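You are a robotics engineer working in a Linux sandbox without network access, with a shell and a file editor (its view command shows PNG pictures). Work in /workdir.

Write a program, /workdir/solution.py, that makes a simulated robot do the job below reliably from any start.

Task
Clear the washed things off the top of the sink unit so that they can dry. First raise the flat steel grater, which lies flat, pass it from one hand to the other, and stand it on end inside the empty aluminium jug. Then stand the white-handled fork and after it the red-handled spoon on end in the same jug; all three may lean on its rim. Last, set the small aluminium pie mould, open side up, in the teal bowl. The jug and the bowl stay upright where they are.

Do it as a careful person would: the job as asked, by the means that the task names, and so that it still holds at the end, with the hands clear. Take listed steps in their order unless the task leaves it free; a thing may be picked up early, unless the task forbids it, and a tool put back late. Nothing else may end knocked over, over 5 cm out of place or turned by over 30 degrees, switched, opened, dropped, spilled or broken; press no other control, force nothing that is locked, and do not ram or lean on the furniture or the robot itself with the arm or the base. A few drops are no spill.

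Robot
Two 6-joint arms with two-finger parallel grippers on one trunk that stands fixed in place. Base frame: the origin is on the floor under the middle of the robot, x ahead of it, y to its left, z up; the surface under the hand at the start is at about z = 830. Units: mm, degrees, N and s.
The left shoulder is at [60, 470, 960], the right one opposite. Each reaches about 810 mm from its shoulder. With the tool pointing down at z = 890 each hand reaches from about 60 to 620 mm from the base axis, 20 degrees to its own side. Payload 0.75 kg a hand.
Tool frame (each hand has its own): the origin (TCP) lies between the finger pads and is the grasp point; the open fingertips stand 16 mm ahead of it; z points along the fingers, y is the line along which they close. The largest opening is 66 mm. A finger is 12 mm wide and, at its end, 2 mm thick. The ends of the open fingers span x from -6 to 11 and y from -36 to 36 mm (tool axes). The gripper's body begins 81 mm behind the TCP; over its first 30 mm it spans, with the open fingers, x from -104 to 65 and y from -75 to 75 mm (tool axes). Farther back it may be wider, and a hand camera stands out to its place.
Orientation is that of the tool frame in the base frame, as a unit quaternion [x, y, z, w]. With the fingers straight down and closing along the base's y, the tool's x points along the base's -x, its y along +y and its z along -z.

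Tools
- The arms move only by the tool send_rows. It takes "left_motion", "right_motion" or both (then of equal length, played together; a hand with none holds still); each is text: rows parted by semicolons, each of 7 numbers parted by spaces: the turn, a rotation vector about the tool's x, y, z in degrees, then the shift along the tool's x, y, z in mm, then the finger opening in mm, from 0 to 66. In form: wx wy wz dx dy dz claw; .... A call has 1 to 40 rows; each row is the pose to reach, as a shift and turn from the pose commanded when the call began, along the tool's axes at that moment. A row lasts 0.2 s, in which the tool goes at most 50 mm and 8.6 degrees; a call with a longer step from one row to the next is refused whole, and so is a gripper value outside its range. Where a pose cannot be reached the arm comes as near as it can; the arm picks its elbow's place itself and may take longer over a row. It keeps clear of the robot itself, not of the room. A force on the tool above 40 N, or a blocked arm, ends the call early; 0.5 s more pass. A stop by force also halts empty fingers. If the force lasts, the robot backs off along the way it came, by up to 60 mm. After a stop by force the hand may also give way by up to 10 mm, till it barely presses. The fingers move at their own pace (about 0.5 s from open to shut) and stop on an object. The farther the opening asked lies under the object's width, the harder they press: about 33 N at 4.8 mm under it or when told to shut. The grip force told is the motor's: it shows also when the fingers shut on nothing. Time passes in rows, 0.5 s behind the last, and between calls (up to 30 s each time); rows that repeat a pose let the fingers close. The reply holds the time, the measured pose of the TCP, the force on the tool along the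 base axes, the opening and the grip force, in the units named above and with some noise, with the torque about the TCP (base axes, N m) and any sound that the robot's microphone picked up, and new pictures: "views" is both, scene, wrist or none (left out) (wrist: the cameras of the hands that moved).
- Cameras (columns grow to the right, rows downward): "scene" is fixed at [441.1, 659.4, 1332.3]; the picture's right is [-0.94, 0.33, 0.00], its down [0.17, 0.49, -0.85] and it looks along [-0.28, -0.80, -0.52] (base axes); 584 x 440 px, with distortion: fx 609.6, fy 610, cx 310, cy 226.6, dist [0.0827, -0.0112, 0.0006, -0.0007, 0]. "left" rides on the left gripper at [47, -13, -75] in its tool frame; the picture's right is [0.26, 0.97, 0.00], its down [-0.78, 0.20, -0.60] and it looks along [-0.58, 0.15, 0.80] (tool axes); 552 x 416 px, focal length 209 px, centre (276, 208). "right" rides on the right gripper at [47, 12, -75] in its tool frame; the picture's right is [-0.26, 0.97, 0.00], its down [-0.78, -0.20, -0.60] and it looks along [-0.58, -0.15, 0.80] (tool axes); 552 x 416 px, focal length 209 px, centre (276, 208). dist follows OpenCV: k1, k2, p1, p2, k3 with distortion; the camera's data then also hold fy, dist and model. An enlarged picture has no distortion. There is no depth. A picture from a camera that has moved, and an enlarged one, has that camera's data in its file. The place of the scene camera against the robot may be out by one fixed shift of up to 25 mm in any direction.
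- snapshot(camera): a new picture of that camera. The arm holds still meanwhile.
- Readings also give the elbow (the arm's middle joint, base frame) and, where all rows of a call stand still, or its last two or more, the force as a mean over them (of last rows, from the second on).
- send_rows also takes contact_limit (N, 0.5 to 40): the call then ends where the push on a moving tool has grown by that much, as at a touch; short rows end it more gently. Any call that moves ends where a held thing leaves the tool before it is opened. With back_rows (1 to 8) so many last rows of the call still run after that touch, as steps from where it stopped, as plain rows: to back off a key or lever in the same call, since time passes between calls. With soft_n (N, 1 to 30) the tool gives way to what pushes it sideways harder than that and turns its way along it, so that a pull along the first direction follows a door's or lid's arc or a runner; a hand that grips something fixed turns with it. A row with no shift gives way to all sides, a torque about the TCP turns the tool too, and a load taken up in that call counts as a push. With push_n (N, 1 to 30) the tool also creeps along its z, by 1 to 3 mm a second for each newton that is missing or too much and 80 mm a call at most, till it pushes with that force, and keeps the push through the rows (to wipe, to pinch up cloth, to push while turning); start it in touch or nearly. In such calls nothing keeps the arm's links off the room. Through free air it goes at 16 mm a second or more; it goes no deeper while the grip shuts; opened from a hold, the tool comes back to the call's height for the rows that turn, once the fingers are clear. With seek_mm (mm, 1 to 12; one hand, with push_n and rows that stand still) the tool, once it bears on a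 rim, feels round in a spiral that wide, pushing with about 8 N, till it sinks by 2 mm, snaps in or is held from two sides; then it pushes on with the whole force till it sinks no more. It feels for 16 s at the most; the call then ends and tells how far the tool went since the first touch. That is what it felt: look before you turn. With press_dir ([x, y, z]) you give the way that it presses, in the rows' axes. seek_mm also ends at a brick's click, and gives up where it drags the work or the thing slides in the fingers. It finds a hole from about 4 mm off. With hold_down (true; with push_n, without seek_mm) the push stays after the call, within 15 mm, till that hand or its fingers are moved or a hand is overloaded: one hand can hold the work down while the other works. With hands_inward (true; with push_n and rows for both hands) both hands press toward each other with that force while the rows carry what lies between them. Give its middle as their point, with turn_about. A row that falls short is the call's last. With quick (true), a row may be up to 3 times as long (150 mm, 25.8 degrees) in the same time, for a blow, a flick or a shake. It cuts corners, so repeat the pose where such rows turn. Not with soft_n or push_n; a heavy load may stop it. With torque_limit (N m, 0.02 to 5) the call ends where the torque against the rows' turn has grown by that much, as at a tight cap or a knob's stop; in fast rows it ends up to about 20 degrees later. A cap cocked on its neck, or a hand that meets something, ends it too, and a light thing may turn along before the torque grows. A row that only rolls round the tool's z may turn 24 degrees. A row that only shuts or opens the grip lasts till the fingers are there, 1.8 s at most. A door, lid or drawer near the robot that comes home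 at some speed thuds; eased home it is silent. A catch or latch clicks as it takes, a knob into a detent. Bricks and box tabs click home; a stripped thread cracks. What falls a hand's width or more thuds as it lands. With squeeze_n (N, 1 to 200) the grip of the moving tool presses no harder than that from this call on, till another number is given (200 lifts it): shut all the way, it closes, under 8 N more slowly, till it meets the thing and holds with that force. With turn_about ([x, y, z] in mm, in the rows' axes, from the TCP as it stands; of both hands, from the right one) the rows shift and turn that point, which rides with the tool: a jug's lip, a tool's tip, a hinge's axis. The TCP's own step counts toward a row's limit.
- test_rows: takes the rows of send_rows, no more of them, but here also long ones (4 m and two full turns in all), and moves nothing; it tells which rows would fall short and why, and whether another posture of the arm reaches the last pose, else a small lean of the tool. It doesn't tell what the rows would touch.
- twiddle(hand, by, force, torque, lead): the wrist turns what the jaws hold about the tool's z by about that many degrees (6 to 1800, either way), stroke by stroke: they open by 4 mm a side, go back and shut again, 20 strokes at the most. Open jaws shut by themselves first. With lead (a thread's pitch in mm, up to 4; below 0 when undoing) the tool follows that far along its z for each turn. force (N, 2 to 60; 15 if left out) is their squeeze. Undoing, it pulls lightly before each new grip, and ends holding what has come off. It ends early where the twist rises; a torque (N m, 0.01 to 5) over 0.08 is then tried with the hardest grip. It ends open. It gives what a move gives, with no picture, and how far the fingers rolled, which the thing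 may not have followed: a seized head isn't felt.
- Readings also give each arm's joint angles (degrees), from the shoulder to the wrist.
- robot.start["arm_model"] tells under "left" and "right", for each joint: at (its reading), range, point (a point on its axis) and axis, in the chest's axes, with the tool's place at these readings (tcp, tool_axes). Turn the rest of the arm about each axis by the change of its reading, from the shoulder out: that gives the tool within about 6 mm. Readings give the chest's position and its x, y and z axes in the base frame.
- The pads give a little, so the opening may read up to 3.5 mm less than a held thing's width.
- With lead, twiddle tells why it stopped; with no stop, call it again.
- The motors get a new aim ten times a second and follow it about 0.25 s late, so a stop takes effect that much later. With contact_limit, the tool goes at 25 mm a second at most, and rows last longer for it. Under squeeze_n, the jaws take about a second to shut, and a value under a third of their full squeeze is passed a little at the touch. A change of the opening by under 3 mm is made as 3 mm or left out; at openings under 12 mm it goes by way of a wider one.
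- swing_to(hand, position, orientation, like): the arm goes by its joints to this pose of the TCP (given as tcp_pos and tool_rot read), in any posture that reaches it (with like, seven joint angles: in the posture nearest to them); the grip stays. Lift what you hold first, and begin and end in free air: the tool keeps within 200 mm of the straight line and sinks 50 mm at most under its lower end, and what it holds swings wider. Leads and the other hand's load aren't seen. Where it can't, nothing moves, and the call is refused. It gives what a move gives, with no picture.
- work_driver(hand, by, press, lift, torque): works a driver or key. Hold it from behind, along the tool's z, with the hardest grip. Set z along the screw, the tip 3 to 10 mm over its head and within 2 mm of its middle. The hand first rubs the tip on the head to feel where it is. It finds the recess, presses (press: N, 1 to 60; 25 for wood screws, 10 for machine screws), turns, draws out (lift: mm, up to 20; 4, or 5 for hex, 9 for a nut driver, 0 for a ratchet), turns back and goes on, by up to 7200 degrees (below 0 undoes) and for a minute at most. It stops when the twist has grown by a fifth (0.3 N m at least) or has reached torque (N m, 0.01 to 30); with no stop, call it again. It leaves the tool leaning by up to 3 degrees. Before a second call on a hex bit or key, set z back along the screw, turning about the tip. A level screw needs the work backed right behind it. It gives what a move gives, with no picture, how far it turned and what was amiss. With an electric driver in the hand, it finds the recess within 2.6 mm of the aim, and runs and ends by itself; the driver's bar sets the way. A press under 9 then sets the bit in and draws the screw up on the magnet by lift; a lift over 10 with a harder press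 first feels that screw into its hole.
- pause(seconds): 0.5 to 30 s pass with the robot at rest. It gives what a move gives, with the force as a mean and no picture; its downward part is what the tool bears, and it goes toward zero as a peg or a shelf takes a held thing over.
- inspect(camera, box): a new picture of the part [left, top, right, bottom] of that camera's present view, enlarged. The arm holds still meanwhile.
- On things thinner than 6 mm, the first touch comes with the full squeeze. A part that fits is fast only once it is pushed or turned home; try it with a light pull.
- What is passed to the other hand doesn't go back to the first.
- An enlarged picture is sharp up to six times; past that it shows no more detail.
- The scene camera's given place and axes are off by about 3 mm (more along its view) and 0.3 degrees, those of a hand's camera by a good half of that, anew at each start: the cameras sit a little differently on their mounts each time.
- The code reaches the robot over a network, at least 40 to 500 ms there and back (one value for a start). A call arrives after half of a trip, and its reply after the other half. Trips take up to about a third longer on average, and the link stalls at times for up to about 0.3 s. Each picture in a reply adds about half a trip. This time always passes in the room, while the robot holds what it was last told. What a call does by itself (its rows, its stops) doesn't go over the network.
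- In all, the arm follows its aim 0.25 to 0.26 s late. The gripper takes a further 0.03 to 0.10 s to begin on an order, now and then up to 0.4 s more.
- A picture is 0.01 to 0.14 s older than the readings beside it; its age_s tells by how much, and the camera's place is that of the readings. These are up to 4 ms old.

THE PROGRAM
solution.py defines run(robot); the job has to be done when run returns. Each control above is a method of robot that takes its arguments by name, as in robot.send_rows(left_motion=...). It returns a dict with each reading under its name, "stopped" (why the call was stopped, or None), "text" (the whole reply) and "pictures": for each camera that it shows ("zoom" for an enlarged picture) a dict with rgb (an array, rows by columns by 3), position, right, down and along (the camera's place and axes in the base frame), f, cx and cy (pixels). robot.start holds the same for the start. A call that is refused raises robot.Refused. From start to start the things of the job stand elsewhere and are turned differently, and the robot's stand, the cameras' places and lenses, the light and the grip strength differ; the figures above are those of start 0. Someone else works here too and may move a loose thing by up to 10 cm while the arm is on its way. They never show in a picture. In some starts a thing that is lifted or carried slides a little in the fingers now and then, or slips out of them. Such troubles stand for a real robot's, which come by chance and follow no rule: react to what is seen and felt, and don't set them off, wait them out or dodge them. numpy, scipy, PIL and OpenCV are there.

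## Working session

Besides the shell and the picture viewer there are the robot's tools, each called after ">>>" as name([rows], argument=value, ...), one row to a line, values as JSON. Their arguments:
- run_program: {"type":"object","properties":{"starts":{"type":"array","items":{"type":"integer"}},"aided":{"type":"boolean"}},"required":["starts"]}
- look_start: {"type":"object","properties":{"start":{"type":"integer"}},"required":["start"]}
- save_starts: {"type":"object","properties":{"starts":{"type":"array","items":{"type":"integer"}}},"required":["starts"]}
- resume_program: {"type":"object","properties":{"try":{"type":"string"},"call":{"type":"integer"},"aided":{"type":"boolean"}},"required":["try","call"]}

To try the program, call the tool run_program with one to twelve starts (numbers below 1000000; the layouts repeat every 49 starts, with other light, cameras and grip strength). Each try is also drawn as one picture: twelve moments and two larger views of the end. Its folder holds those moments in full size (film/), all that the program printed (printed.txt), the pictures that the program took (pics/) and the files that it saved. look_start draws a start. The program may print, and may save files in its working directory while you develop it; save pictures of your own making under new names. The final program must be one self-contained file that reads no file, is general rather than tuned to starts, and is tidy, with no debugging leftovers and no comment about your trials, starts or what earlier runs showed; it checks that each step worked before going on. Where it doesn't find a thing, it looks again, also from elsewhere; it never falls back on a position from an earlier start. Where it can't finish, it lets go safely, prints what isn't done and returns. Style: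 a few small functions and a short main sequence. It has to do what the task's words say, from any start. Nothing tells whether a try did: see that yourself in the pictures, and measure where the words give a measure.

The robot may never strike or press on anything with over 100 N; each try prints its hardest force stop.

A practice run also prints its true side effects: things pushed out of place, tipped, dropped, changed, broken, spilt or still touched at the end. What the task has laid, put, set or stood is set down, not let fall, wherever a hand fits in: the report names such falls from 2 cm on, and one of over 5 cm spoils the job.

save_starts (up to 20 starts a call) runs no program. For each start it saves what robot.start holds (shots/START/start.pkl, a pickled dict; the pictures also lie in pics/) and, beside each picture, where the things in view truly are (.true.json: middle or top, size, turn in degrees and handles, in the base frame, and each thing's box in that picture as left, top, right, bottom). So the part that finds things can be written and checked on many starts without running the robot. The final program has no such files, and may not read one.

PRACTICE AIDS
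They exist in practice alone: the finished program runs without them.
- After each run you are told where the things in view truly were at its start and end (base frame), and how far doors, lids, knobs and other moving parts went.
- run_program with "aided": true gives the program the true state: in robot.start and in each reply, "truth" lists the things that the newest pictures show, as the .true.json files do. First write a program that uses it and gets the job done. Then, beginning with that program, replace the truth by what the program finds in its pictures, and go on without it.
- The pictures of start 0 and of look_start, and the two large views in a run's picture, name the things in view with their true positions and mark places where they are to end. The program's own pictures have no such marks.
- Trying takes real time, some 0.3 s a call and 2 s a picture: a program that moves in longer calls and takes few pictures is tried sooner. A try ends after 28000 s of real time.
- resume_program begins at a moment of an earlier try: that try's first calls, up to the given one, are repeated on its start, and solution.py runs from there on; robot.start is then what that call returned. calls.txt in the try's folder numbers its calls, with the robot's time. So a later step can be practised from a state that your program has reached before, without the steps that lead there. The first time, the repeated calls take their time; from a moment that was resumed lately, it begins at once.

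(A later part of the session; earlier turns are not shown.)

```bash
cd /workdir; cat src/p1_kin.py src/p2_see.py
```

```text
"""Stands the grater, the fork and the spoon in the jug and sets the pie mould in the bowl.

The hand cameras first survey the top. As the things' shapes are known, the same pictures tell
how far each joint's reading is off, so all later poses are true ones. Units: mm and degrees.
"""
import heapq
import itertools
from dataclasses import dataclass

import cv2
import numpy as np
from scipy import fft, ndimage
from scipy.optimize import least_squares
from scipy.spatial.distance import cdist
from scipy.spatial.transform import Rotation

# ---------------------------------------------------------------- geometry and kinematics

X, Y, Z = np.eye(3)
TOP = 830.0                                   # height of the sink unit's top
SIDE = {'left': 1, 'right': -1}
UPPER_ARM, FOREARM, HAND, KINK = 305.9, 300.0, 199.8, 11.3
JOINT_LOW = np.array([-20, -70, 22, -160, 14, -168])    # joint ranges, less a safe margin
JOINT_HIGH = np.array([110, 64, 160, 160, 119, 168])
DOWN = np.diag([-1.0, 1, -1, 1])              # the tool pointing down, closing along y


class Trouble(Exception):
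    """A step could not be done as planned."""


def shift(x=0.0, y=0.0, z=0.0):
    return np.array([[1, 0, 0, x], [0, 1, 0, y], [0, 0, 1, z], [0, 0, 0, 1.0]])


def turn(axis, degrees):
    """A turn about axis 0, 1 or 2 (x, y or z)."""
    c, s = np.cos(np.radians(degrees)), np.sin(np.radians(degrees))
    i, j = (axis + 1) % 3, (axis + 2) % 3
    T = np.eye(4)
    T[i, i], T[i, j], T[j, i], T[j, j] = c, -s, s, c
    return T


def pose_of(twist):
    """The pose given by a rotation vector and a shift."""
    T = shift(*twist[3:])
    T[:3, :3] = Rotation.from_rotvec(twist[:3], degrees=True).as_matrix()
    return T


def twist_of(T):
    return np.r_[Rotation.from_matrix(T[:3, :3]).as_rotvec(degrees=True), T[:3, 3]]


def apply(T, points):
    return np.asarray(points) @ T[:3, :3].T + T[:3, 3]


inv, norm = np.linalg.inv, np.linalg.norm


def forearm_pose(hand, q):
    """The frame at the wrist's centre whose x runs along the forearm."""
    s = SIDE[hand]
    return (shift(60, 470 * s, 960) @ turn(2, -s * q[0]) @ turn(1, q[1] + KINK) @ shift(z=UPPER_ARM)
            @ turn(1, q[2] - 90 - KINK) @ shift(x=FOREARM))


def tool_pose(hand, q):
    s = SIDE[hand]
    return (forearm_pose(hand, q) @ turn(0, -s * q[3]) @ turn(1, q[4]) @ turn(0, -s * q[5])
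            @ turn(1, 90) @ shift(z=HAND))


def joints_for(hand, T):
    """The joint angles that put the tool at T, or None where that is out of easy reach."""
    s = SIDE[hand]
    v = T[:3, 3] - HAND * T[:3, 2] - [60, 470 * s, 960]
    d = norm(v)
    if not 100 < d < UPPER_ARM + FOREARM - 1:
        return None
    heading, rise = np.degrees([np.arctan2(v[1], v[0]), np.arcsin(v[2] / d)])
    lift, droop = np.degrees(np.arccos([(UPPER_ARM**2 + d * d - FOREARM**2) / (2 * UPPER_ARM * d),
                                        (FOREARM**2 + d * d - UPPER_ARM**2) / (2 * FOREARM * d)]))
    shoulder = 90 - rise - lift - KINK
    M = turn(1, rise - droop) @ turn(2, -heading) @ T @ turn(1, -90)
    roll, pitch, spin = np.degrees([np.arctan2(M[1, 0], -M[2, 0]), np.arccos(np.clip(M[0, 0], -1, 1)),
                                    np.arctan2(M[0, 1], M[0, 2])])
    return np.array([-s * heading, shoulder, droop - rise + 90 - shoulder, -s * roll, pitch, -s * spin])


def joint_margin(q):
    """How many degrees the joints stay inside their ranges."""
    return -99.0 if q is None else min((q - JOINT_LOW).min(), (JOINT_HIGH - q).min())


# ---------------------------------------------------------------- the things' shapes
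# A shape is a list of edge samples: a point and the normals of the two faces that meet there.
# A sample lies on the outline where its first face looks at the camera and the second away.

def box(length, width, height, x=0.0, z=0.0):
    half, samples = np.array([length, width, height]) / 2, []
    for a, b in itertools.permutations(np.r_[np.eye(3), -np.eye(3)], 2):
        along = np.cross(a, b)
        count = int(6 + abs(along) @ half / 6) if along.any() else 0
        samples += [[(a + b + along * ((2 * i + 1) / count - 1)) * half + [x, 0, z + half[2]], a, b]
                    for i in range(count)]
    return np.array(samples)


def rod(x0, z0, x1, z1, width=9.0, height=9.0):
    """The lengthwise edges of a rounded bar in the x-z plane."""
    length, samples = np.hypot(x1 - x0, z1 - z0), []
    axes, half = np.array([Y, [(z0 - z1) / length, 0, (x1 - x0) / length]]), np.array([width, height]) / 2
    for angle in np.arange(16)[1::2] * np.pi / 8:
        a, out, b = (np.array([np.cos(angle + k * np.pi / 8), np.sin(angle + k * np.pi / 8)]) for k in (-1, 0, 1))
        line = np.linspace([x0, 0, z0], [x1, 0, z1], int(6 + length / 12)) + half ** 2 * out @ axes / norm(half * out)
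        samples += [[point, first @ axes, second @ axes] for point in line for first, second in ((a, b), (b, a))]
    return np.array(samples)


def handle(length):
    ends = box(length, 11, 7)
    return np.r_[rod(4 - length / 2, 3.5, length / 2 - 4, 3.5, 12.6, 7.5), ends[ends[:, 1:, 0].any(1)]]


def ring(length, width, z, x=0.0, outward=1, taper=9.0):
    c, s = np.cos(np.arange(36) * np.pi / 18), np.sin(np.arange(36) * np.pi / 18)
    points = np.c_[x + c * length / 2, s * width / 2, z + 0 * c]
    normals = np.c_[c * width, s * length, 0 * c] / np.hypot(c * width, s * length)[:, None]
    return np.stack([points, np.tile(Z, (36, 1)), outward * normals - taper * Z], 1)


def corner(side):
    """The near left corner of a flat square."""
    return np.array([[side / 2 * out + t * np.cross(Z, out), Z, out - 9 * Z]
                     for out in (-X, Y) for t in np.linspace(-side / 2, side / 2, 18)])


CUES = {'bright': lambda r, g, b: np.log(r + g + b + 0.2),
        'any': lambda r, g, b: 2 * np.log(r + g + b + 0.6),
        'white': lambda r, g, b: np.minimum(r, b),
        'red': lambda r, g, b: 1.5 * np.maximum(r - np.maximum(g, b), 0),
        'teal': lambda r, g, b: 2 * np.maximum(np.minimum(g, b) - r, 0)}


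@dataclass(eq=False)
class Thing:
    name: str
    cue: str                    # in which the body stands out
    body: np.ndarray
    tail: np.ndarray = None     # a head, loop or handle on the x side, which tells how the thing is turned
    ends: tuple = None          # of a long thing, along its x
    width: float = 0            # at which it is gripped
    pose: np.ndarray = None     # its origin is under the middle of its body
    home: np.ndarray = None     # its pose at the start
    lost: bool = True           # it has to be looked for


def make_things():
    return [Thing('board', 'white', corner(140)),
            Thing('jug', 'bright', np.r_[ring(97, 97, 114), ring(86, 86, 114, outward=-1)],
                  np.r_[rod(53, 100, 73, 100), rod(75, 92, 75, 42), rod(68, 33, 50, 33)]),
            Thing('bowl', 'teal', ring(127, 127, 51, taper=0.6)),
            Thing('grater', 'bright', box(140, 48, 10), box(21, 24, 2, x=83, z=4), (-72, 93), 48),
            Thing('fork', 'white', handle(153), box(35, 25, 2, x=91, z=2), (-76, 109), 12),
            Thing('spoon', 'red', handle(129), ring(44, 37, 6, x=85), (-65, 107), 12),
            Thing('mould', 'any', ring(60, 60, 23, taper=0.8), width=58)]


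# ---------------------------------------------------------------- seeing

FINGERS = np.array([[[0, 158, 280, 148, 188, 416, 0, 416], [281, 153, 552, 245, 552, 416, 298, 416]],       # their outlines in
                    [[0, 137, 224, 133, 76, 416, 0, 416], [331, 163, 552, 245, 552, 416, 374, 416]]])       # the left picture
AREA = np.array([[215, -600], [570, 300]])      # the part of the top on which things may lie
ERRORS = np.array([1, 1, 1, 2.5, 2.5, 2.5, 0.2, 0.2, 0.2, 1.5, 1.5, 2.5])       # usual sizes of an arm's errors
ROUGH, LEVEL = np.array([2, 2, 10, 10, 10, 8]), np.array([0.3, 0.3, 10, 10, 10, 1])     # freedoms of a fit


class View:
    """A picture from an arm's camera."""

    def __init__(self, arm, picture):
        self.arm, self.readings, self.rgb = arm, arm.readings, picture['rgb']
        self.focal, self.centre = picture['f'], np.array([picture['cx'], picture['cy']])
        told = shift(*picture['position'])
        told[:3, :3] = np.c_[picture['right'], picture['down'], picture['along']]
        self.mount = inv(tool_pose(arm.name, self.readings)) @ told
        fingers = np.int32(FINGERS[0] + (FINGERS[1] - FINGERS[0]) * (arm.gap - 11) / 55).reshape(2, 4, 2)
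        free = cv2.fillPoly(np.ones(self.rgb.shape[:2], 'f4'), fingers, 0)[:, ::SIDE[arm.name]]
        self.free, self.cues = cv2.erode(free, np.ones((5, 5))), {}
        for ball in moved(inv(self.mount) @ arm.hold, bulk(arm.held)) if arm.held else ():
            cv2.circle(self.free, np.int32(self.pixels(ball[:3])).tolist(), int(self.focal * ball[3] / norm(ball[:3])), 0, -1)

    def camera(self, errors=None):
        errors = self.arm.errors if errors is None else errors
        return tool_pose(self.arm.name, self.readings + errors[:6]) @ self.mount @ pose_of(errors[6:])

    def cue(self, name):
        if name not in self.cues:
            colours = cv2.GaussianBlur(self.rgb.astype('f4') / 255, (0, 0), 0.7)
            self.cues[name] = CUES[name](*np.moveaxis(colours, 2, 0))
        return self.cues[name]

    def slopes(self, name, power):
        """The cue's slopes as complex numbers up to 1 in size; squared, they don't tell which side is the brighter."""
        dy, dx = np.gradient(self.cue(name))
        return ndimage.gaussian_filter(((dx + 1j * dy) / np.sqrt(dx * dx + dy * dy + 0.0016)) ** power, 1.1)

    def pixels(self, points):
        """Where points given in the camera's axes show in the picture."""
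        return self.centre + self.focal * points[..., :2] / np.maximum(points[..., 2:], 1)


def sample(image, pixels):
    return ndimage.map_coordinates(image, [pixels[..., 1], pixels[..., 0]], order=1)


def outline(shape, eye):
    """The points and tangents of the samples that make the outline as seen from eye."""
    facing = np.einsum('ikj,ij->ik', shape[:, 1:], eye - shape[:, 0]) > 0
    shape = shape[facing[:, 0] & ~facing[:, 1]]
    tangents = np.cross(shape[:, 1], shape[:, 2])
    return shape[:, 0], tangents / norm(tangents, axis=1)[:, None]


class Sighting:
    """The edges that a view shows within reach mm of a thing's outline at a pose, as rays from the camera."""

    def __init__(self, view, thing, pose, reach):
        self.view, self.thing, self.pose = view, thing, pose
        relative = inv(view.camera()) @ pose
        self.points, self.tangents = outline(thing.body, inv(relative)[:3, 3])
        seen = apply(relative, self.points)
        at = view.pixels(seen)
        along = view.pixels(apply(relative, self.points + self.tangents)) - at
        across = (along[:, ::-1] * [-1, 1] / (norm(along, axis=1)[:, None] + 1e-9))[:, None]
        step = np.maximum(reach * view.focal / np.maximum(seen[:, 2], 20), 1.5)[:, None, None] / 8
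        lines = at[:, None] + step * np.arange(-8, 9)[:, None] * across
        cue, half = view.cue(thing.cue), np.maximum(1, step) * across
        drop = (sample(cue, lines - half) - sample(cue, lines + half)) * np.cos(np.arange(-8, 9) / 9)
        drop = abs(drop) if thing.cue == 'any' else drop
        best = 1 + np.argmax(drop[:, 1:-1], 1)
        before, contrast, after = (drop[np.arange(len(drop)), best + k] for k in (-1, 0, 1))
        nudge = np.clip((after - before) / (2 * (2 * contrast - before - after) + 1e-9), -1, 1)
        found = at + ((best - 8 + nudge)[:, None, None] * step * across)[:, 0]
        self.rays = np.c_[(found - view.centre) / view.focal, np.ones(len(found))]
        self.shown = sample(view.free, lines).min(1) > 0.9
        self.good = self.shown & (contrast > 0.07) & (abs(nudge) < 1)
        self.glare = (sample(view.cue('white'), lines[:, -1]) > 0.75) & (thing.cue != 'any')

    def misses(self, relative):
        """By how much, in units of their noise, the good rays miss the edges at this pose to the camera."""
        normals = np.cross(self.tangents[self.good] @ relative[:3, :3].T, self.rays[self.good])
        distances = np.sum(apply(relative, self.points[self.good]) * normals, 1) / norm(normals, axis=1)
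        return distances / (0.4 + norm(relative[:3, 3]) / 500)

    def fit(self, freedom):
        """Moves the pose onto the edges, each part of its twist by about its freedom, and rates the result."""
        relative = inv(self.view.camera()) @ self.pose
        best = least_squares(lambda v: np.r_[self.misses(relative @ pose_of(v * freedom)), v], np.zeros(6),
                             loss='cauchy', xtol=1e-3, ftol=1e-3, max_nfev=20)
        self.pose = self.pose @ pose_of(best.x * freedom)
        self.good[self.good] = abs(best.fun[:-6]) < 2
        weights = np.maximum(self.tangents @ np.c_[X, -X, Y, -Y], 0) ** 2
        sides = (self.good @ weights + 1e-3) / (weights.sum(0) + 1e-3)
        self.quality = self.good.sum() / max(np.sum(self.good | self.shown & ~self.glare), len(self.good) / 2, 1)
        self.whole, self.pinned = sides.min(), min(sides[:2].max(), sides[2:].max())
        return self


def sight(view, thing, pose, freedom=LEVEL):
    for reach in (7, 4.5, 4):
        sighting = Sighting(view, thing, pose, reach).fit(freedom)
        pose = sighting.pose
    return sighting


def search(views, thing, area=AREA, scales=(1,)):
    """The pose on the top at which the body's outline best suits some views from above."""
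    points, tangents = outline(thing.body, 1e4 * Z)
    height, eye, cell = points[:, 2].max() - 3, views[0].camera()[:3, 3], 2.5
    xs, ys = (low - 75 + cell * np.arange(fft.next_fast_len(int((high - low) / cell) + 60)) for low, high in area.T)
    grid = np.stack(np.broadcast_arrays(xs, ys[:, None], TOP + height), -1)
    power = 1 + (thing.cue == 'any')        # a squared slope is blind to which side is the brighter
    slopes, count = 0, 1.5
    for view in views:
        pixels = view.pixels(apply(inv(view.camera()), grid))
        dy, dx = np.gradient(cv2.GaussianBlur(sample(view.cue(thing.cue), pixels), (0, 0), 0.8))
        free = cv2.erode(sample(view.free, pixels), np.ones((3, 3)))
        slopes, count = slopes + free * ((dx + 1j * dy) / np.sqrt(dx * dx + dy * dy + 0.02)) ** power, count + free
    slopes, found = fft.fft2(slopes / count), []
    for angle, scale in itertools.product(range(0, 180, 4), [1]) if thing.ends else itertools.product([0], scales):
        spin, template = np.exp(1j * np.radians(angle)), np.zeros_like(slopes)
        cells = np.round(points @ [1, 1j, 0] * spin * scale / cell)
        np.add.at(template, (np.int32(cells.imag), np.int32(cells.real)), (tangents @ [1j, -1, 0] * spin) ** power)
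        scores = fft.ifft2(slopes * fft.fft2(template).conj()).real[30:-30, 30:-30]
        place = eye + (grid[30:-30, 30:-30].reshape(-1, 3)[scores.argmax()] - eye) / scale
        found.append((scores.max(), shift(*place - height * Z) @ turn(2, angle)))
    return max(found, key=lambda guess: guess[0])[1]


def level(pose):
    """The nearest pose that lies flat on the top."""
    return shift(*pose[:2, 3], TOP) @ turn(2, np.degrees(np.arctan2(pose[1, 0], pose[0, 0])))


def behind(jug, eye, points):
    """Whether the jug's wall lies between the eye and each of the points."""
    if jug.pose is None:
        return np.False_
    rays, offset = points - eye, eye[:2] - jug.pose[:2, 3]
    a, b = np.sum(rays[..., :2] ** 2, -1) + 1e-9, rays[..., :2] @ offset
    root = np.sqrt(np.maximum(b * b - a * (offset @ offset - 50 ** 2), 0))
    t = np.array([-b - root, -b + root]) / a        # where the rays cross the wall's cylinder
    return np.any((root > 0) & (0 < t) & (t < 1) & (eye[2] + t * rays[..., 2] < TOP + 118), 0)


def likeness(views, shape, poses, jug, cue='bright', power=2):
    """How well, up to 1, the edges in the views follow the shape's outline at each of these poses."""
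    points, first, second = np.einsum('nij,skj->knsi', poses[:, :3, :3], shape)
    points, total, count = points + poses[:, None, :3, 3], 0, 8
    for view in views:
        camera = view.camera()
        rays = camera[:3, 3] - points
        at, ahead = (view.pixels(apply(inv(camera), p)) for p in (points, points + np.cross(first, second) / 20))
        weights = (np.sum(first * rays, -1) > 0) * (np.sum(second * rays, -1) <= 0) * sample(view.free, at)
        weights *= ~behind(jug, camera[:3, 3], points)
        slopes = sample(view.slopes(cue, power), at) * np.exp(-1j * power * np.angle((ahead - at) @ [-1j, 1]))
        total, count = total + np.sum(weights * slopes.real, 1), count + weights.sum(1)
    return total / count


def orient(thing, views, jug):
    """Turns the thing's pose so that its tail lies where the views show it."""
    if thing.tail is not None:
        ways = itertools.product((0, 180), (-3, 0, 3)) if thing.ends else itertools.product(range(0, 360, 4), [0])
        turns = np.array([[turn(2, angle), turn(2, angle) @ shift(x)] for angle, x in ways])
        thing.pose = thing.pose @ turns[likeness(views, thing.tail, thing.pose @ turns[:, 1], jug).argmax(), 0]


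def calibrate(arms, sightings, leniency=3):
    """Finds the arms' errors and the things' places that best explain the sightings; odd ones count little."""
    things, views = list({s.thing: 0 for s in sightings}), list({s.view: 0 for s in sightings})
    flips = [turn(2, 180 * (s.pose[:3, 0] @ s.thing.pose[:3, 0] < 0)) for s in sightings]

    def unpack(v):
        errors = dict(zip(arms, v[:24].reshape(2, 12) * ERRORS))
        return errors, {t: t.pose @ shift(x, y) @ turn(2, a) for t, (x, y, a) in zip(things, v[24:].reshape(-1, 3))}

    def misses(v):
        errors, poses = unpack(v)
        cameras = {view: inv(view.camera(errors[view.arm])) for view in views}
        parts = [s.misses(cameras[s.view] @ poses[s.thing] @ flip) / 3 for s, flip in zip(sightings, flips)]
        sizes = [part @ part / leniency ** 2 + 1e-9 for part in parts]
        return np.concatenate([v[:24], v[24:] / 20] + [p * np.sqrt(np.log1p(k) / k) for p, k in zip(parts, sizes)])

    start = np.r_[np.ravel([arm.errors / ERRORS for arm in arms]), np.zeros(3 * len(things))]
    errors, poses = unpack(least_squares(misses, start, ftol=1e-3, max_nfev=12).x)
    for arm in arms:
        arm.errors = errors[arm]
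    for thing in things:
        thing.pose = poses[thing]


def interpret(arms, things, views):
    """Finds things in the views and calibrates the arms on them."""
    sightings = []
    for thing in things:
        seen = [sight(view, thing, search([view], thing, scales=np.arange(0.88, 1.19, 0.04)), ROUGH) for view in views]
        seen = [s for s in seen if s.quality > 0.65 and s.whole > 0.4]
        agreeing = [[t for t in seen if norm((s.pose - t.pose)[:2, 3]) < 55] for s in seen]
        group = max(agreeing, key=lambda group: sum(s.quality for s in group), default=[])
        if len(group) > 1:
            thing.pose, thing.lost = level(max(group, key=lambda s: s.quality).pose), False
            sightings += group
    for leniency in (30, 8, 3):
        calibrate(arms, sightings, leniency)
    found = [thing for thing in things if not thing.lost]
    sightings = [sight(view, thing, thing.pose) for thing in found for view in views]
    sightings = [s for s in sightings if s.quality > 0.7]
    calibrate(arms, sightings)
    return sightings   #dev
```

```bash
cd /workdir; cat src/p3_arm.py src/p4_plan.py
```

```text
# ---------------------------------------------------------------- one arm

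STICK = np.array([0.13, 0.68, 0.3, 0.1, 0.1, 0.1])      # degrees by which friction holds a joint back
OPEN = 66


class Arm:
    """Moves one arm in true joint angles and makes up for the friction in its joints."""

    def __init__(self, robot, name):
        self.robot, self.name = robot, name
        self.errors = np.zeros(12)      # of the six joint readings and of the camera's mount
        self.lag = np.zeros(6)          # by how much the motors' aim leads the joints
        self.opening = OPEN
        self.held = self.hold = None    # the thing in the hand and its pose in the tool's axes
        self.read(robot.start)
        self.view = View(self, robot.start['pictures'][name])

    def read(self, reply):
        self.readings = np.delete(reply[self.name + '_joint angles'], 2)
        self.gap = reply[self.name + '_finger_gap']

    @property
    def q(self):
        return self.readings + self.errors[:6]

    @property
    def pose(self):
        return tool_pose(self.name, self.q)

    def look(self):
        self.view = View(self, self.robot.snapshot(camera=self.name)['pictures'][self.name])
        return self.view

    def send(self, rows):
        """Raises Trouble where the rows are refused or stopped, or the load is lost."""
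        try:
            reply = self.robot.send_rows(**{self.name + '_motion': ';'.join(rows)})
        except self.robot.Refused as refusal:
            raise Trouble(f'the {self.name} arm refused a move: {refusal}') from None
        self.read(reply)
        thing = self.held
        if thing:
            thing.pose = self.pose @ self.hold
        if reply['stopped']:
            self.lag = np.zeros(6)
        if thing and self.gap < 3:
            self.held, thing.pose, thing.lost = None, level(thing.pose), True
            raise Trouble(f'the {thing.name} slipped out of the {self.name} hand')
        if reply['stopped']:
            raise Trouble(f'the {self.name} arm was {reply["stopped"]}')

    def follow(self, path, opening=None):
        """Runs through a list of joint angles, and brings the fingers evenly to the opening."""
        openings = np.linspace(self.opening, self.opening if opening is None else opening, len(path) + 1)[1:]
        for first in range(0, len(path), 40):
            last, rows = self.q, []
            origin = inv(tool_pose(self.name, self.readings + self.lag))
            for q, self.opening in zip(path[first:first + 40], openings[first:]):
                self.lag = np.where(abs(q - last) > 0.04, STICK * np.sign(q - last), self.lag)
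                twist = twist_of(origin @ tool_pose(self.name, q - self.errors[:6] + self.lag))
                rows.append(' '.join(f'{v:.2f}' for v in (*twist, self.opening)))
                last = q
            self.send(rows)

    def sweep(self, joints_at, pace, opening=None):
        """Eases along the way joints_at(0 to 1); pace 1 is the fastest."""
        poses = [tool_pose(self.name, joints_at(t)) for t in np.linspace(0, 1, 25)]
        steps = np.array([twist_of(inv(a) @ b) for a, b in zip(poses, poses[1:])])
        rows = 24 * max(norm(steps[:, :3], axis=1).max() / 5.6, norm(steps[:, 3:], axis=1).max() / 30)
        t = np.linspace(0, 1, int(1.25 * rows / pace) + 5)
        way = np.cumsum(np.minimum(1, 5 * np.minimum(t, 1 - t)))[1:]
        self.follow([joints_at(t) for t in way / way[-1]], opening)

    def swing(self, goal):
        """Turns all joints evenly to the goal angles."""
        start = self.q
        self.sweep(lambda t: start + t * (goal - start), 0.8 if self.held else 1)

    def slide(self, goal, pace=0.3, opening=None):
        """Moves the tool in a straight line to the goal pose."""
        start = self.pose
        twist = twist_of(inv(start) @ goal)
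        way = [joints_for(self.name, start @ pose_of(t * twist)) for t in np.linspace(0, 1, 21)]
        if min(map(joint_margin, way)) < -8 or abs(np.diff(way, axis=0)).max() > 12:
            raise Trouble(f'the {self.name} arm cannot move straight there')
        self.sweep(lambda t: joints_for(self.name, start @ pose_of(t * twist)), pace, opening)

    def lower(self, goal):
        """Feels its way down to about the goal pose, till the load stands on something; tells how high that was."""
        for height, slack in (30, 14), (18, 10), (10, 4), (4, 3), (-2, 3), (-8, 3):
            self.slide(shift(z=height) @ goal, 0.4)
            short = (self.pose - goal)[2, 3] - height
            note('step', height, (self.pose - shift(z=height) @ goal)[:3, 3])  #dev
            if short > slack:
                break
        self.slide(shift(z=max(short - 1, 0)) @ self.pose)      # takes the push off
        return height + short

    def grip(self, opening):
        """Sets the fingers and waits till they have got there."""
        self.opening = opening
        self.follow([self.q] * 5)


# ---------------------------------------------------------------- keeping clear
# Balls are rows of x, y, z and radius. Blocks are upright boxes with round corners:
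# rows of their middle's x and y, half length, half width, corner radius, bottom and top.

FINGER = np.array([[-3, 1, 13, 3], [8, 1, 13, 3], [-7, 4, -3, 6], [11, 4, -3, 6], [-12, 8, -21, 9],
                   [15, 8, -21, 9], [-16, 12, -41, 13], [17, 12, -41, 13], [0, 12, -64, 20]])
GRIPPER = np.array([[x, y, -88, 13] for x in (-13, 13) for y in range(-63, 64, 21)]
                   + [[-82, 0, -105, 28], [-45, 0, -110, 22], [50, -8, -84, 20], [50, 8, -84, 20],
                      [0, 0, -120, 30], [0, 0, -155, 36], [0, 0, -195, 40]])
TABLE = [0, 0, 2000, 2000, 0, 0, TOP]
UNKNOWN = [[600, 0, 400, 900, 0, 0, 950], [700, -350, 225, 450, 0, 0, 1300],     # before the top has been seen
           [0, -765, 900, 200, 0, 0, 1600]]
FIXTURES = np.array([[298, 276, 0, 0, 80, 0, 1075],         # from the white board: the kettle,
                     [255, 158, 0, 0, 30, 0, 1045],         # its handle
                     [195, 256, 10, 0, 16, 0, 880],         # and its switch,
                     [-79, 0, 9, 900, 0, 0, 837],           # the top's raised front edge,
                     [112, -1, 0, 0, 44, 0, 861],           # the tub,
                     [232, -74, 0, 112, 42, 0, 981],        # the jars,
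                     [289, -91, 92, 220, 20, 1080, 1260],   # the shelf
                     [302, -391, 145, 130, 20, 0, 1600],    # and the walls
                     [0, -509, 900, 180, 20, 0, 1600],
                     [592, 259, 180, 900, 20, 0, 1600]])
SWAY = np.array([9, 9, 7, 5, 5, 3])     # mm that the hand or its load moves for a degree of each joint
ROUND = {'jug': [[0, 49, 945], [68, 17, 935]], 'bowl': [[0, 64, 881]], 'mould': [[0, 31, 853]]}     # x, radius, top


def moved(T, balls):
    return np.c_[apply(T, balls[:, :3]), balls[:, 3]]


def bulk(thing):
    """Balls that fill a thing that can be carried, in its own axes."""
    if not thing.ends:
        return np.array([[x, y, 14, 18] for x in (-11, 11) for y in (-11, 11)])
    xs, wide = np.linspace(thing.ends[0] + 7, thing.ends[1] - 7, 14), thing.width / 2 - 6
    tail = thing.tail[:, 0]
    return np.array([[x, side * (wide if x < tail[:, 0].min() else tail[:, 1].max() - 6), 4, 7]
                     for x in xs for side in (-1, 1)])


def arm_balls(hand, q, opening):
    """The fingers, the gripper and the arm at these joint angles."""
    finger, wrist = FINGER + [0, opening / 2, 0, 0], forearm_pose(hand, q)
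    elbow, shoulder = apply(wrist, -FOREARM * X), np.array([60, 470 * SIDE[hand], 960])
    links = np.r_[np.linspace(wrist[:3, 3], elbow, 7)[1:], np.linspace(elbow, shoulder, 5)[1:]]
    return np.r_[moved(tool_pose(hand, q), np.r_[finger, finger * [1, -1, 1, 1], GRIPPER]), np.c_[links, [38] * 10]]


class Room:
    """What one arm has to keep clear of as things stand now, but for the things and arms to skip."""

    def __init__(self, scene, arm, skip=(), other_goes=()):
        self.arm, self.mishaps, self.board, other = arm, scene.mishaps, scene.board.pose, scene.other(arm)
        blocks = [TABLE] + list(UNKNOWN if self.board is None else FIXTURES + np.r_[self.board[:2, 3], [0] * 5])
        balls = [np.zeros((1, 4))] + [arm_balls(other.name, other.q, other.gap)] * (other not in skip)
        balls += [arm_balls(other.name, joints_for(other.name, pose), OPEN) for pose in other_goes]
        for thing in scene.things:
            if thing.pose is None or thing in skip or thing is arm.held or thing is scene.board:
                continue
            if thing.ends:
                balls.append(moved(thing.pose, bulk(thing)))
            else:
                blocks += [[*apply(thing.pose, x * X)[:2], 0, 0, r, 0, top] for x, r, top in ROUND[thing.name]]
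        self.blocks, self.balls = np.array(blocks, float), np.concatenate(balls)
        self.walls = np.where(self.blocks[:, 4] == ROUND['jug'][0][1], 6, np.inf)       # only the jug is hollow
        self.load = moved(arm.hold, bulk(arm.held)) if arm.held else np.zeros((0, 4))

    def gaps(self, balls):
        """The gaps between each of these balls and each obstacle."""
        b = self.blocks
        flat = norm(np.maximum(abs(balls[:, None, :2] - b[:, :2]) - b[:, 2:4], 0), axis=2) - b[:, 4]
        tall = np.maximum(b[:, 5] - balls[:, 2:3], balls[:, 2:3] - b[:, 6])
        flat = np.maximum(flat, -flat - self.walls)
        flat[:, 0] = -99
        to_blocks = np.where((flat > 0) & (tall > 0), np.hypot(flat, tall), np.maximum(flat, tall))
        return np.c_[to_blocks, cdist(balls[:, :3], self.balls[:, :3]) - self.balls[:, 3]] - balls[:, 3:]

    def cost(self, poses, opening=OPEN):
        """How awkward these tool poses are for being near obstacles or the joints' limits; inf if out of the question."""
        joints = [joints_for(self.arm.name, pose) for pose in poses]
        if min(map(joint_margin, joints)) < 0 or abs(np.diff(joints, axis=0)).max(initial=0) > 60:
            return np.inf
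        total = sum(4 * np.exp(-norm((pose - mishap) * [1, 1, 1, 0.03])) for pose in poses for mishap in self.mishaps)
        for q in joints:
            gaps = self.gaps(arm_balls(self.arm.name, q, opening))
            gaps[:2 * len(FINGER), 0] += 20         # the fingertips may touch the top
            if gaps.min() < -3:
                return np.inf
            strain = np.r_[15 - np.minimum(q - JOINT_LOW, JOINT_HIGH - q), 48 - q[2]] / 8
            total += np.sum(np.maximum(np.r_[strain, (22 - gaps.min(1)) / 12, (9 - gaps.min()) / 2], 0) ** 2)
        return total

    def route(self, goal):
        """Joint angles through which the arm and its load get to the goal angles, with as wide a berth as may be.

        As far as it can be, a load is carried low and over the top, where it can be taken up again should it slip.
        """
        hand, start, random = self.arm.name, self.arm.q, np.random.default_rng(len(self.mishaps))

        def gaps(q):
            load = moved(tool_pose(hand, q), self.load)
            bounds = [load[:, 0].mean() - self.board[0, 3] + 45, TOP + 360 - load[:, 2].mean()] if low else []
            return np.r_[self.gaps(np.r_[arm_balls(hand, q, self.arm.gap), load]).ravel(), bounds]

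        def free(a, b):
            return all((gaps(q) > margins).all() for q in np.linspace(a, b, int(norm((b - a) * SWAY) / 18) + 2)[1:])

        raised = [joints_for(hand, shift(z=z) @ tool_pose(hand, q)) for q in (start, goal) for z in (40, 90, 150)]
        strewn = start + random.random((120, 1)) * (goal - start) + random.normal(size=(120, 6)) * 120 / SWAY
        for berth, low in [(28, True), (16, True)] * len(self.load[:1]) + [(28, False), (16, False)]:
            margins = np.minimum(np.minimum(gaps(start), gaps(goal)), berth) - 3
            stops = [start, goal] + [q for q in raised + list(strewn) if joint_margin(q) > 0 and free(q, q)]
            way = shortest_way(np.array(stops), free)
            if way is not None:
                return way
        raise Trouble(f'the {hand} arm finds no free way')


def shortest_way(stops, free):
    """The stops by which the first one is joined to the second through free legs, or None."""
    legs, queue, reached = cdist(stops * SWAY, stops * SWAY) + 100, [(0, 0, [0, 0])], set()
    while queue:
        _, length, way = heapq.heappop(queue)
        here = way[-1]
        if here not in reached and free(stops[way[-2]], stops[here]):
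            if here == 1:
                return stops[way[2:]]
            reached.add(here)
            for there, leg in enumerate(legs[here]):
                heapq.heappush(queue, (length + leg + legs[there, 1] * (there != 1), length + leg, way + [there]))
    return None


def least(options):
    return min((cost for cost, _ in options), default=np.inf)


def cheapest(options, what):
    """The best of pairs of a cost and an option."""
    cost, option = min(options, key=lambda pair: pair[0], default=(np.inf, None))
    note('cheapest', what, cost)    #dev
    if cost == np.inf:
        raise Trouble(f'there is no room to {what}')
    return option


# ---------------------------------------------------------------- choosing poses

HOVER = shift(z=-95)            # from a grasp to where the hand looks before it
BACK = shift(z=-60)             # from a grasp to where the open hand is clear
LIFT = shift(z=50)
FAR_FACE = shift(z=10) @ turn(0, 180)       # turns the grater over
# Toward which side of the jug each thing leans, how far from the middle its foot stands, and by how much it leans.
STANCES = {'grater': (0, 0, 13), 'fork': (135, 19, 9), 'spoon': (-135, 19, 9)}


def spread(thing):
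    """The opening at which the fingers go round a thing."""
    return min(thing.width + 18, OPEN)


def grasp_at(x, tilt, roll, height=None):
    """A tool pose in a thing's axes that closes along y; without a height the fingertips touch the top."""
    T = turn(1, tilt) @ DOWN @ turn(2, roll)
    return shift(x, 0, -1 - apply(T, [[-6, 0, 16], [11, 0, 16]])[:, 2].min() if height is None else height) @ T


def tipped(thing, lean):
    """Tips a long thing on to one of its long edges, as a hand that leans sideways does."""
    return shift(z=thing.width / 2 * abs(np.sin(np.radians(lean)))) @ turn(0, lean)


def end_grasps(thing, height=None):
    """Grasps near an end of a long thing, by which it can be lowered to the bottom of the jug."""
    places = {'grater': [59], 'fork': [-52, -36, 62], 'spoon': [-44, -28, 54]}[thing.name]
    return [grasp_at(x, np.sign(x) * tilt, roll, height) for x in places for tilt in (-10, 5, 20, 35) for roll in (0, 180)]


def stands(scene, arm, thing, grasp):
    """Pairs of a cost and the tool's poses over and in the jug, for a long thing held by this grasp."""
    room, jug, upper = Room(scene, arm, [thing, scene.other(arm)]), scene.jug, int(grasp[0, 3] > 0)
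    sector, foot, lean = STANCES[thing.name]
    upright = turn(1, 90 - 180 * upper) @ shift(-thing.ends[1 - upper], 0, -4)
    for aside, facing in itertools.product(range(-40, 41, 20), (0, 180)):
        side = shift(*jug.pose[:2, 3], TOP + 4) @ turn(2, sector + aside)
        standing = side @ shift(foot) @ turn(1, lean) @ turn(2, facing) @ upright
        tool, hanging = standing @ grasp, shift(*138 * Z - foot * 0.4 * side[:3, 0]) @ standing @ grasp
        crowding = (min(room.gaps(moved(standing, bulk(thing)))[:, len(room.blocks):].min(), 0) / 6) ** 2
        yield (aside / 25) ** 2 + crowding + room.cost([hanging, tool, tool @ BACK], thing.width + 14), (hanging, tool)


def nests(scene, arm, mould, grasp):
    """Pairs of a cost and the tool's poses over and in the bowl, for the mould held by this grasp."""
    room = Room(scene, arm, [mould, scene.bowl, scene.other(arm)])
    for angle in range(0, 360, 20):
        tool = shift(*scene.bowl.pose[:2, 3], TOP + 4) @ turn(2, angle) @ grasp
        yield room.cost([shift(z=70) @ tool, tool, tool @ BACK]), (shift(z=70) @ tool, tool)


def rests(scene, arm, thing, grasp):
    """Pairs of a cost and the tool's poses over and on a free part of the top, best where the thing first lay."""
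    room, face = Room(scene, arm, [thing, scene.other(arm)]), FAR_FACE if grasp[2, 2] > 0 else np.eye(4)
    places = [shift(*scene.board.pose[:2, 3] + [x, y], TOP) @ turn(2, angle)
              for x, y, angle in itertools.product((30, 80), range(-100, 451, 50), range(0, 360, 45))]
    for place in [thing.home] + places:
        if room.gaps(moved(place @ face, bulk(thing)))[:, 1:].min() > 5:
            tool = place @ face @ grasp
            cost = room.cost([LIFT @ tool, tool], spread(thing))
            yield cost + norm((place - thing.home) * [3, 3, 3, 0.05]), (LIFT @ tool, tool)


def meetings(scene, giver, grater, grasp):
    """Pairs of a cost and a pose in which the grater, held by this grasp, can be passed on."""
    taker = scene.other(giver)
    giving, taking = (Room(scene, arm, [grater, scene.other(arm)]) for arm in (giver, taker))
    for x, y, z, aside in itertools.product((20, 70), (250, 330, 400), (1000, 1050), (-40, -20, 0, 20, 40)):
        pose = shift(*scene.board.pose[:2, 3] + [x, y], z) @ turn(2, aside - 90 * SIDE[giver.name]) @ turn(1, -90)
        cost = giving.cost([pose @ grasp, pose @ grasp @ HOVER])
        if cost < np.inf and giving.gaps(moved(pose, bulk(grater))).min() > 25:
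            takes = [pose @ FAR_FACE @ grasp_at(59, 35, roll, 5) for roll in (0, 180)]
            yield cost + (z - 1000) / 100 + min(taking.cost([take @ HOVER, take]) for take in takes), pose


def plan_pick(scene, arms, thing, grasps, sequel):
    """The best arm, grasp and way of tipping for a lying thing; sequel gives the options that follow a grasp."""
    leans = {'grater': (0, -5, 5), 'mould': (0,)}.get(thing.name, (0, -8, 8, -16, 16))
    picks = []
    for arm in arms:
        room = Room(scene, arm, [thing])
        for grasp in grasps:
            tools = [thing.pose @ tipped(thing, lean) @ grasp for lean in leans]
            costs = [room.cost([tool @ HOVER, tool, LIFT @ tool], spread(thing)) + 3 * (lean / max(*leans, 1)) ** 2
                     for lean, tool in zip(leans, tools)]
            picks.append((min(costs), (arm, grasp, tipped(thing, leans[np.argmin(costs)]))))
    options = [(np.inf, None)]
    for cost, (arm, grasp, tip) in sorted(picks, key=lambda pick: pick[0]):
        if cost < least(options):
            options.append((cost + least(sequel(scene, arm, thing, grasp)), (arm, grasp, tip)))
    return cheapest(options, f'take the {thing.name}')


def outlooks(room, targets, tilt, distance, seen_from=()):
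    """Pairs of a cost and a tool pose whose camera sees the target points from about this tilt, and from a new side."""
    arm, view, middle = room.arm, room.arm.view, np.mean(targets, 0)
    for aside, lean, spin, far in itertools.product(range(0, 360, 30), (-15, 0, 15), range(0, 360, 45), (1, 1.25, 1.5)):
        eye = shift(*middle) @ turn(2, aside) @ turn(1, tilt + lean) @ DOWN @ turn(2, spin) @ shift(z=-distance * far)
        pose = eye @ turn(1, 14) @ shift(*-view.mount[:3, 3])
        cost = room.cost([pose]) if pose[0, 3] > 120 else np.inf
        if cost < np.inf:
            lines = np.linspace(eye[:3, 3], targets, 9)[1:-2].reshape(-1, 3)
            hidden = room.gaps(np.c_[lines, np.full(len(lines), 8)]).min(1).reshape(6, -1).min(0) < 0
            shown = sample(view.free, view.pixels(apply(inv(pose @ view.mount), targets))) * ~hidden
            cost += 20 * (1 - shown.mean()) + (lean / 15) ** 2 + 3 * (far - 1)
            cost += sum(max(200 - norm(eye[:3, 3] - place), 0) / 20 for place in seen_from)
            yield cost + norm((joints_for(arm.name, pose) - arm.q) * SWAY) / 400, (arm, pose)
```

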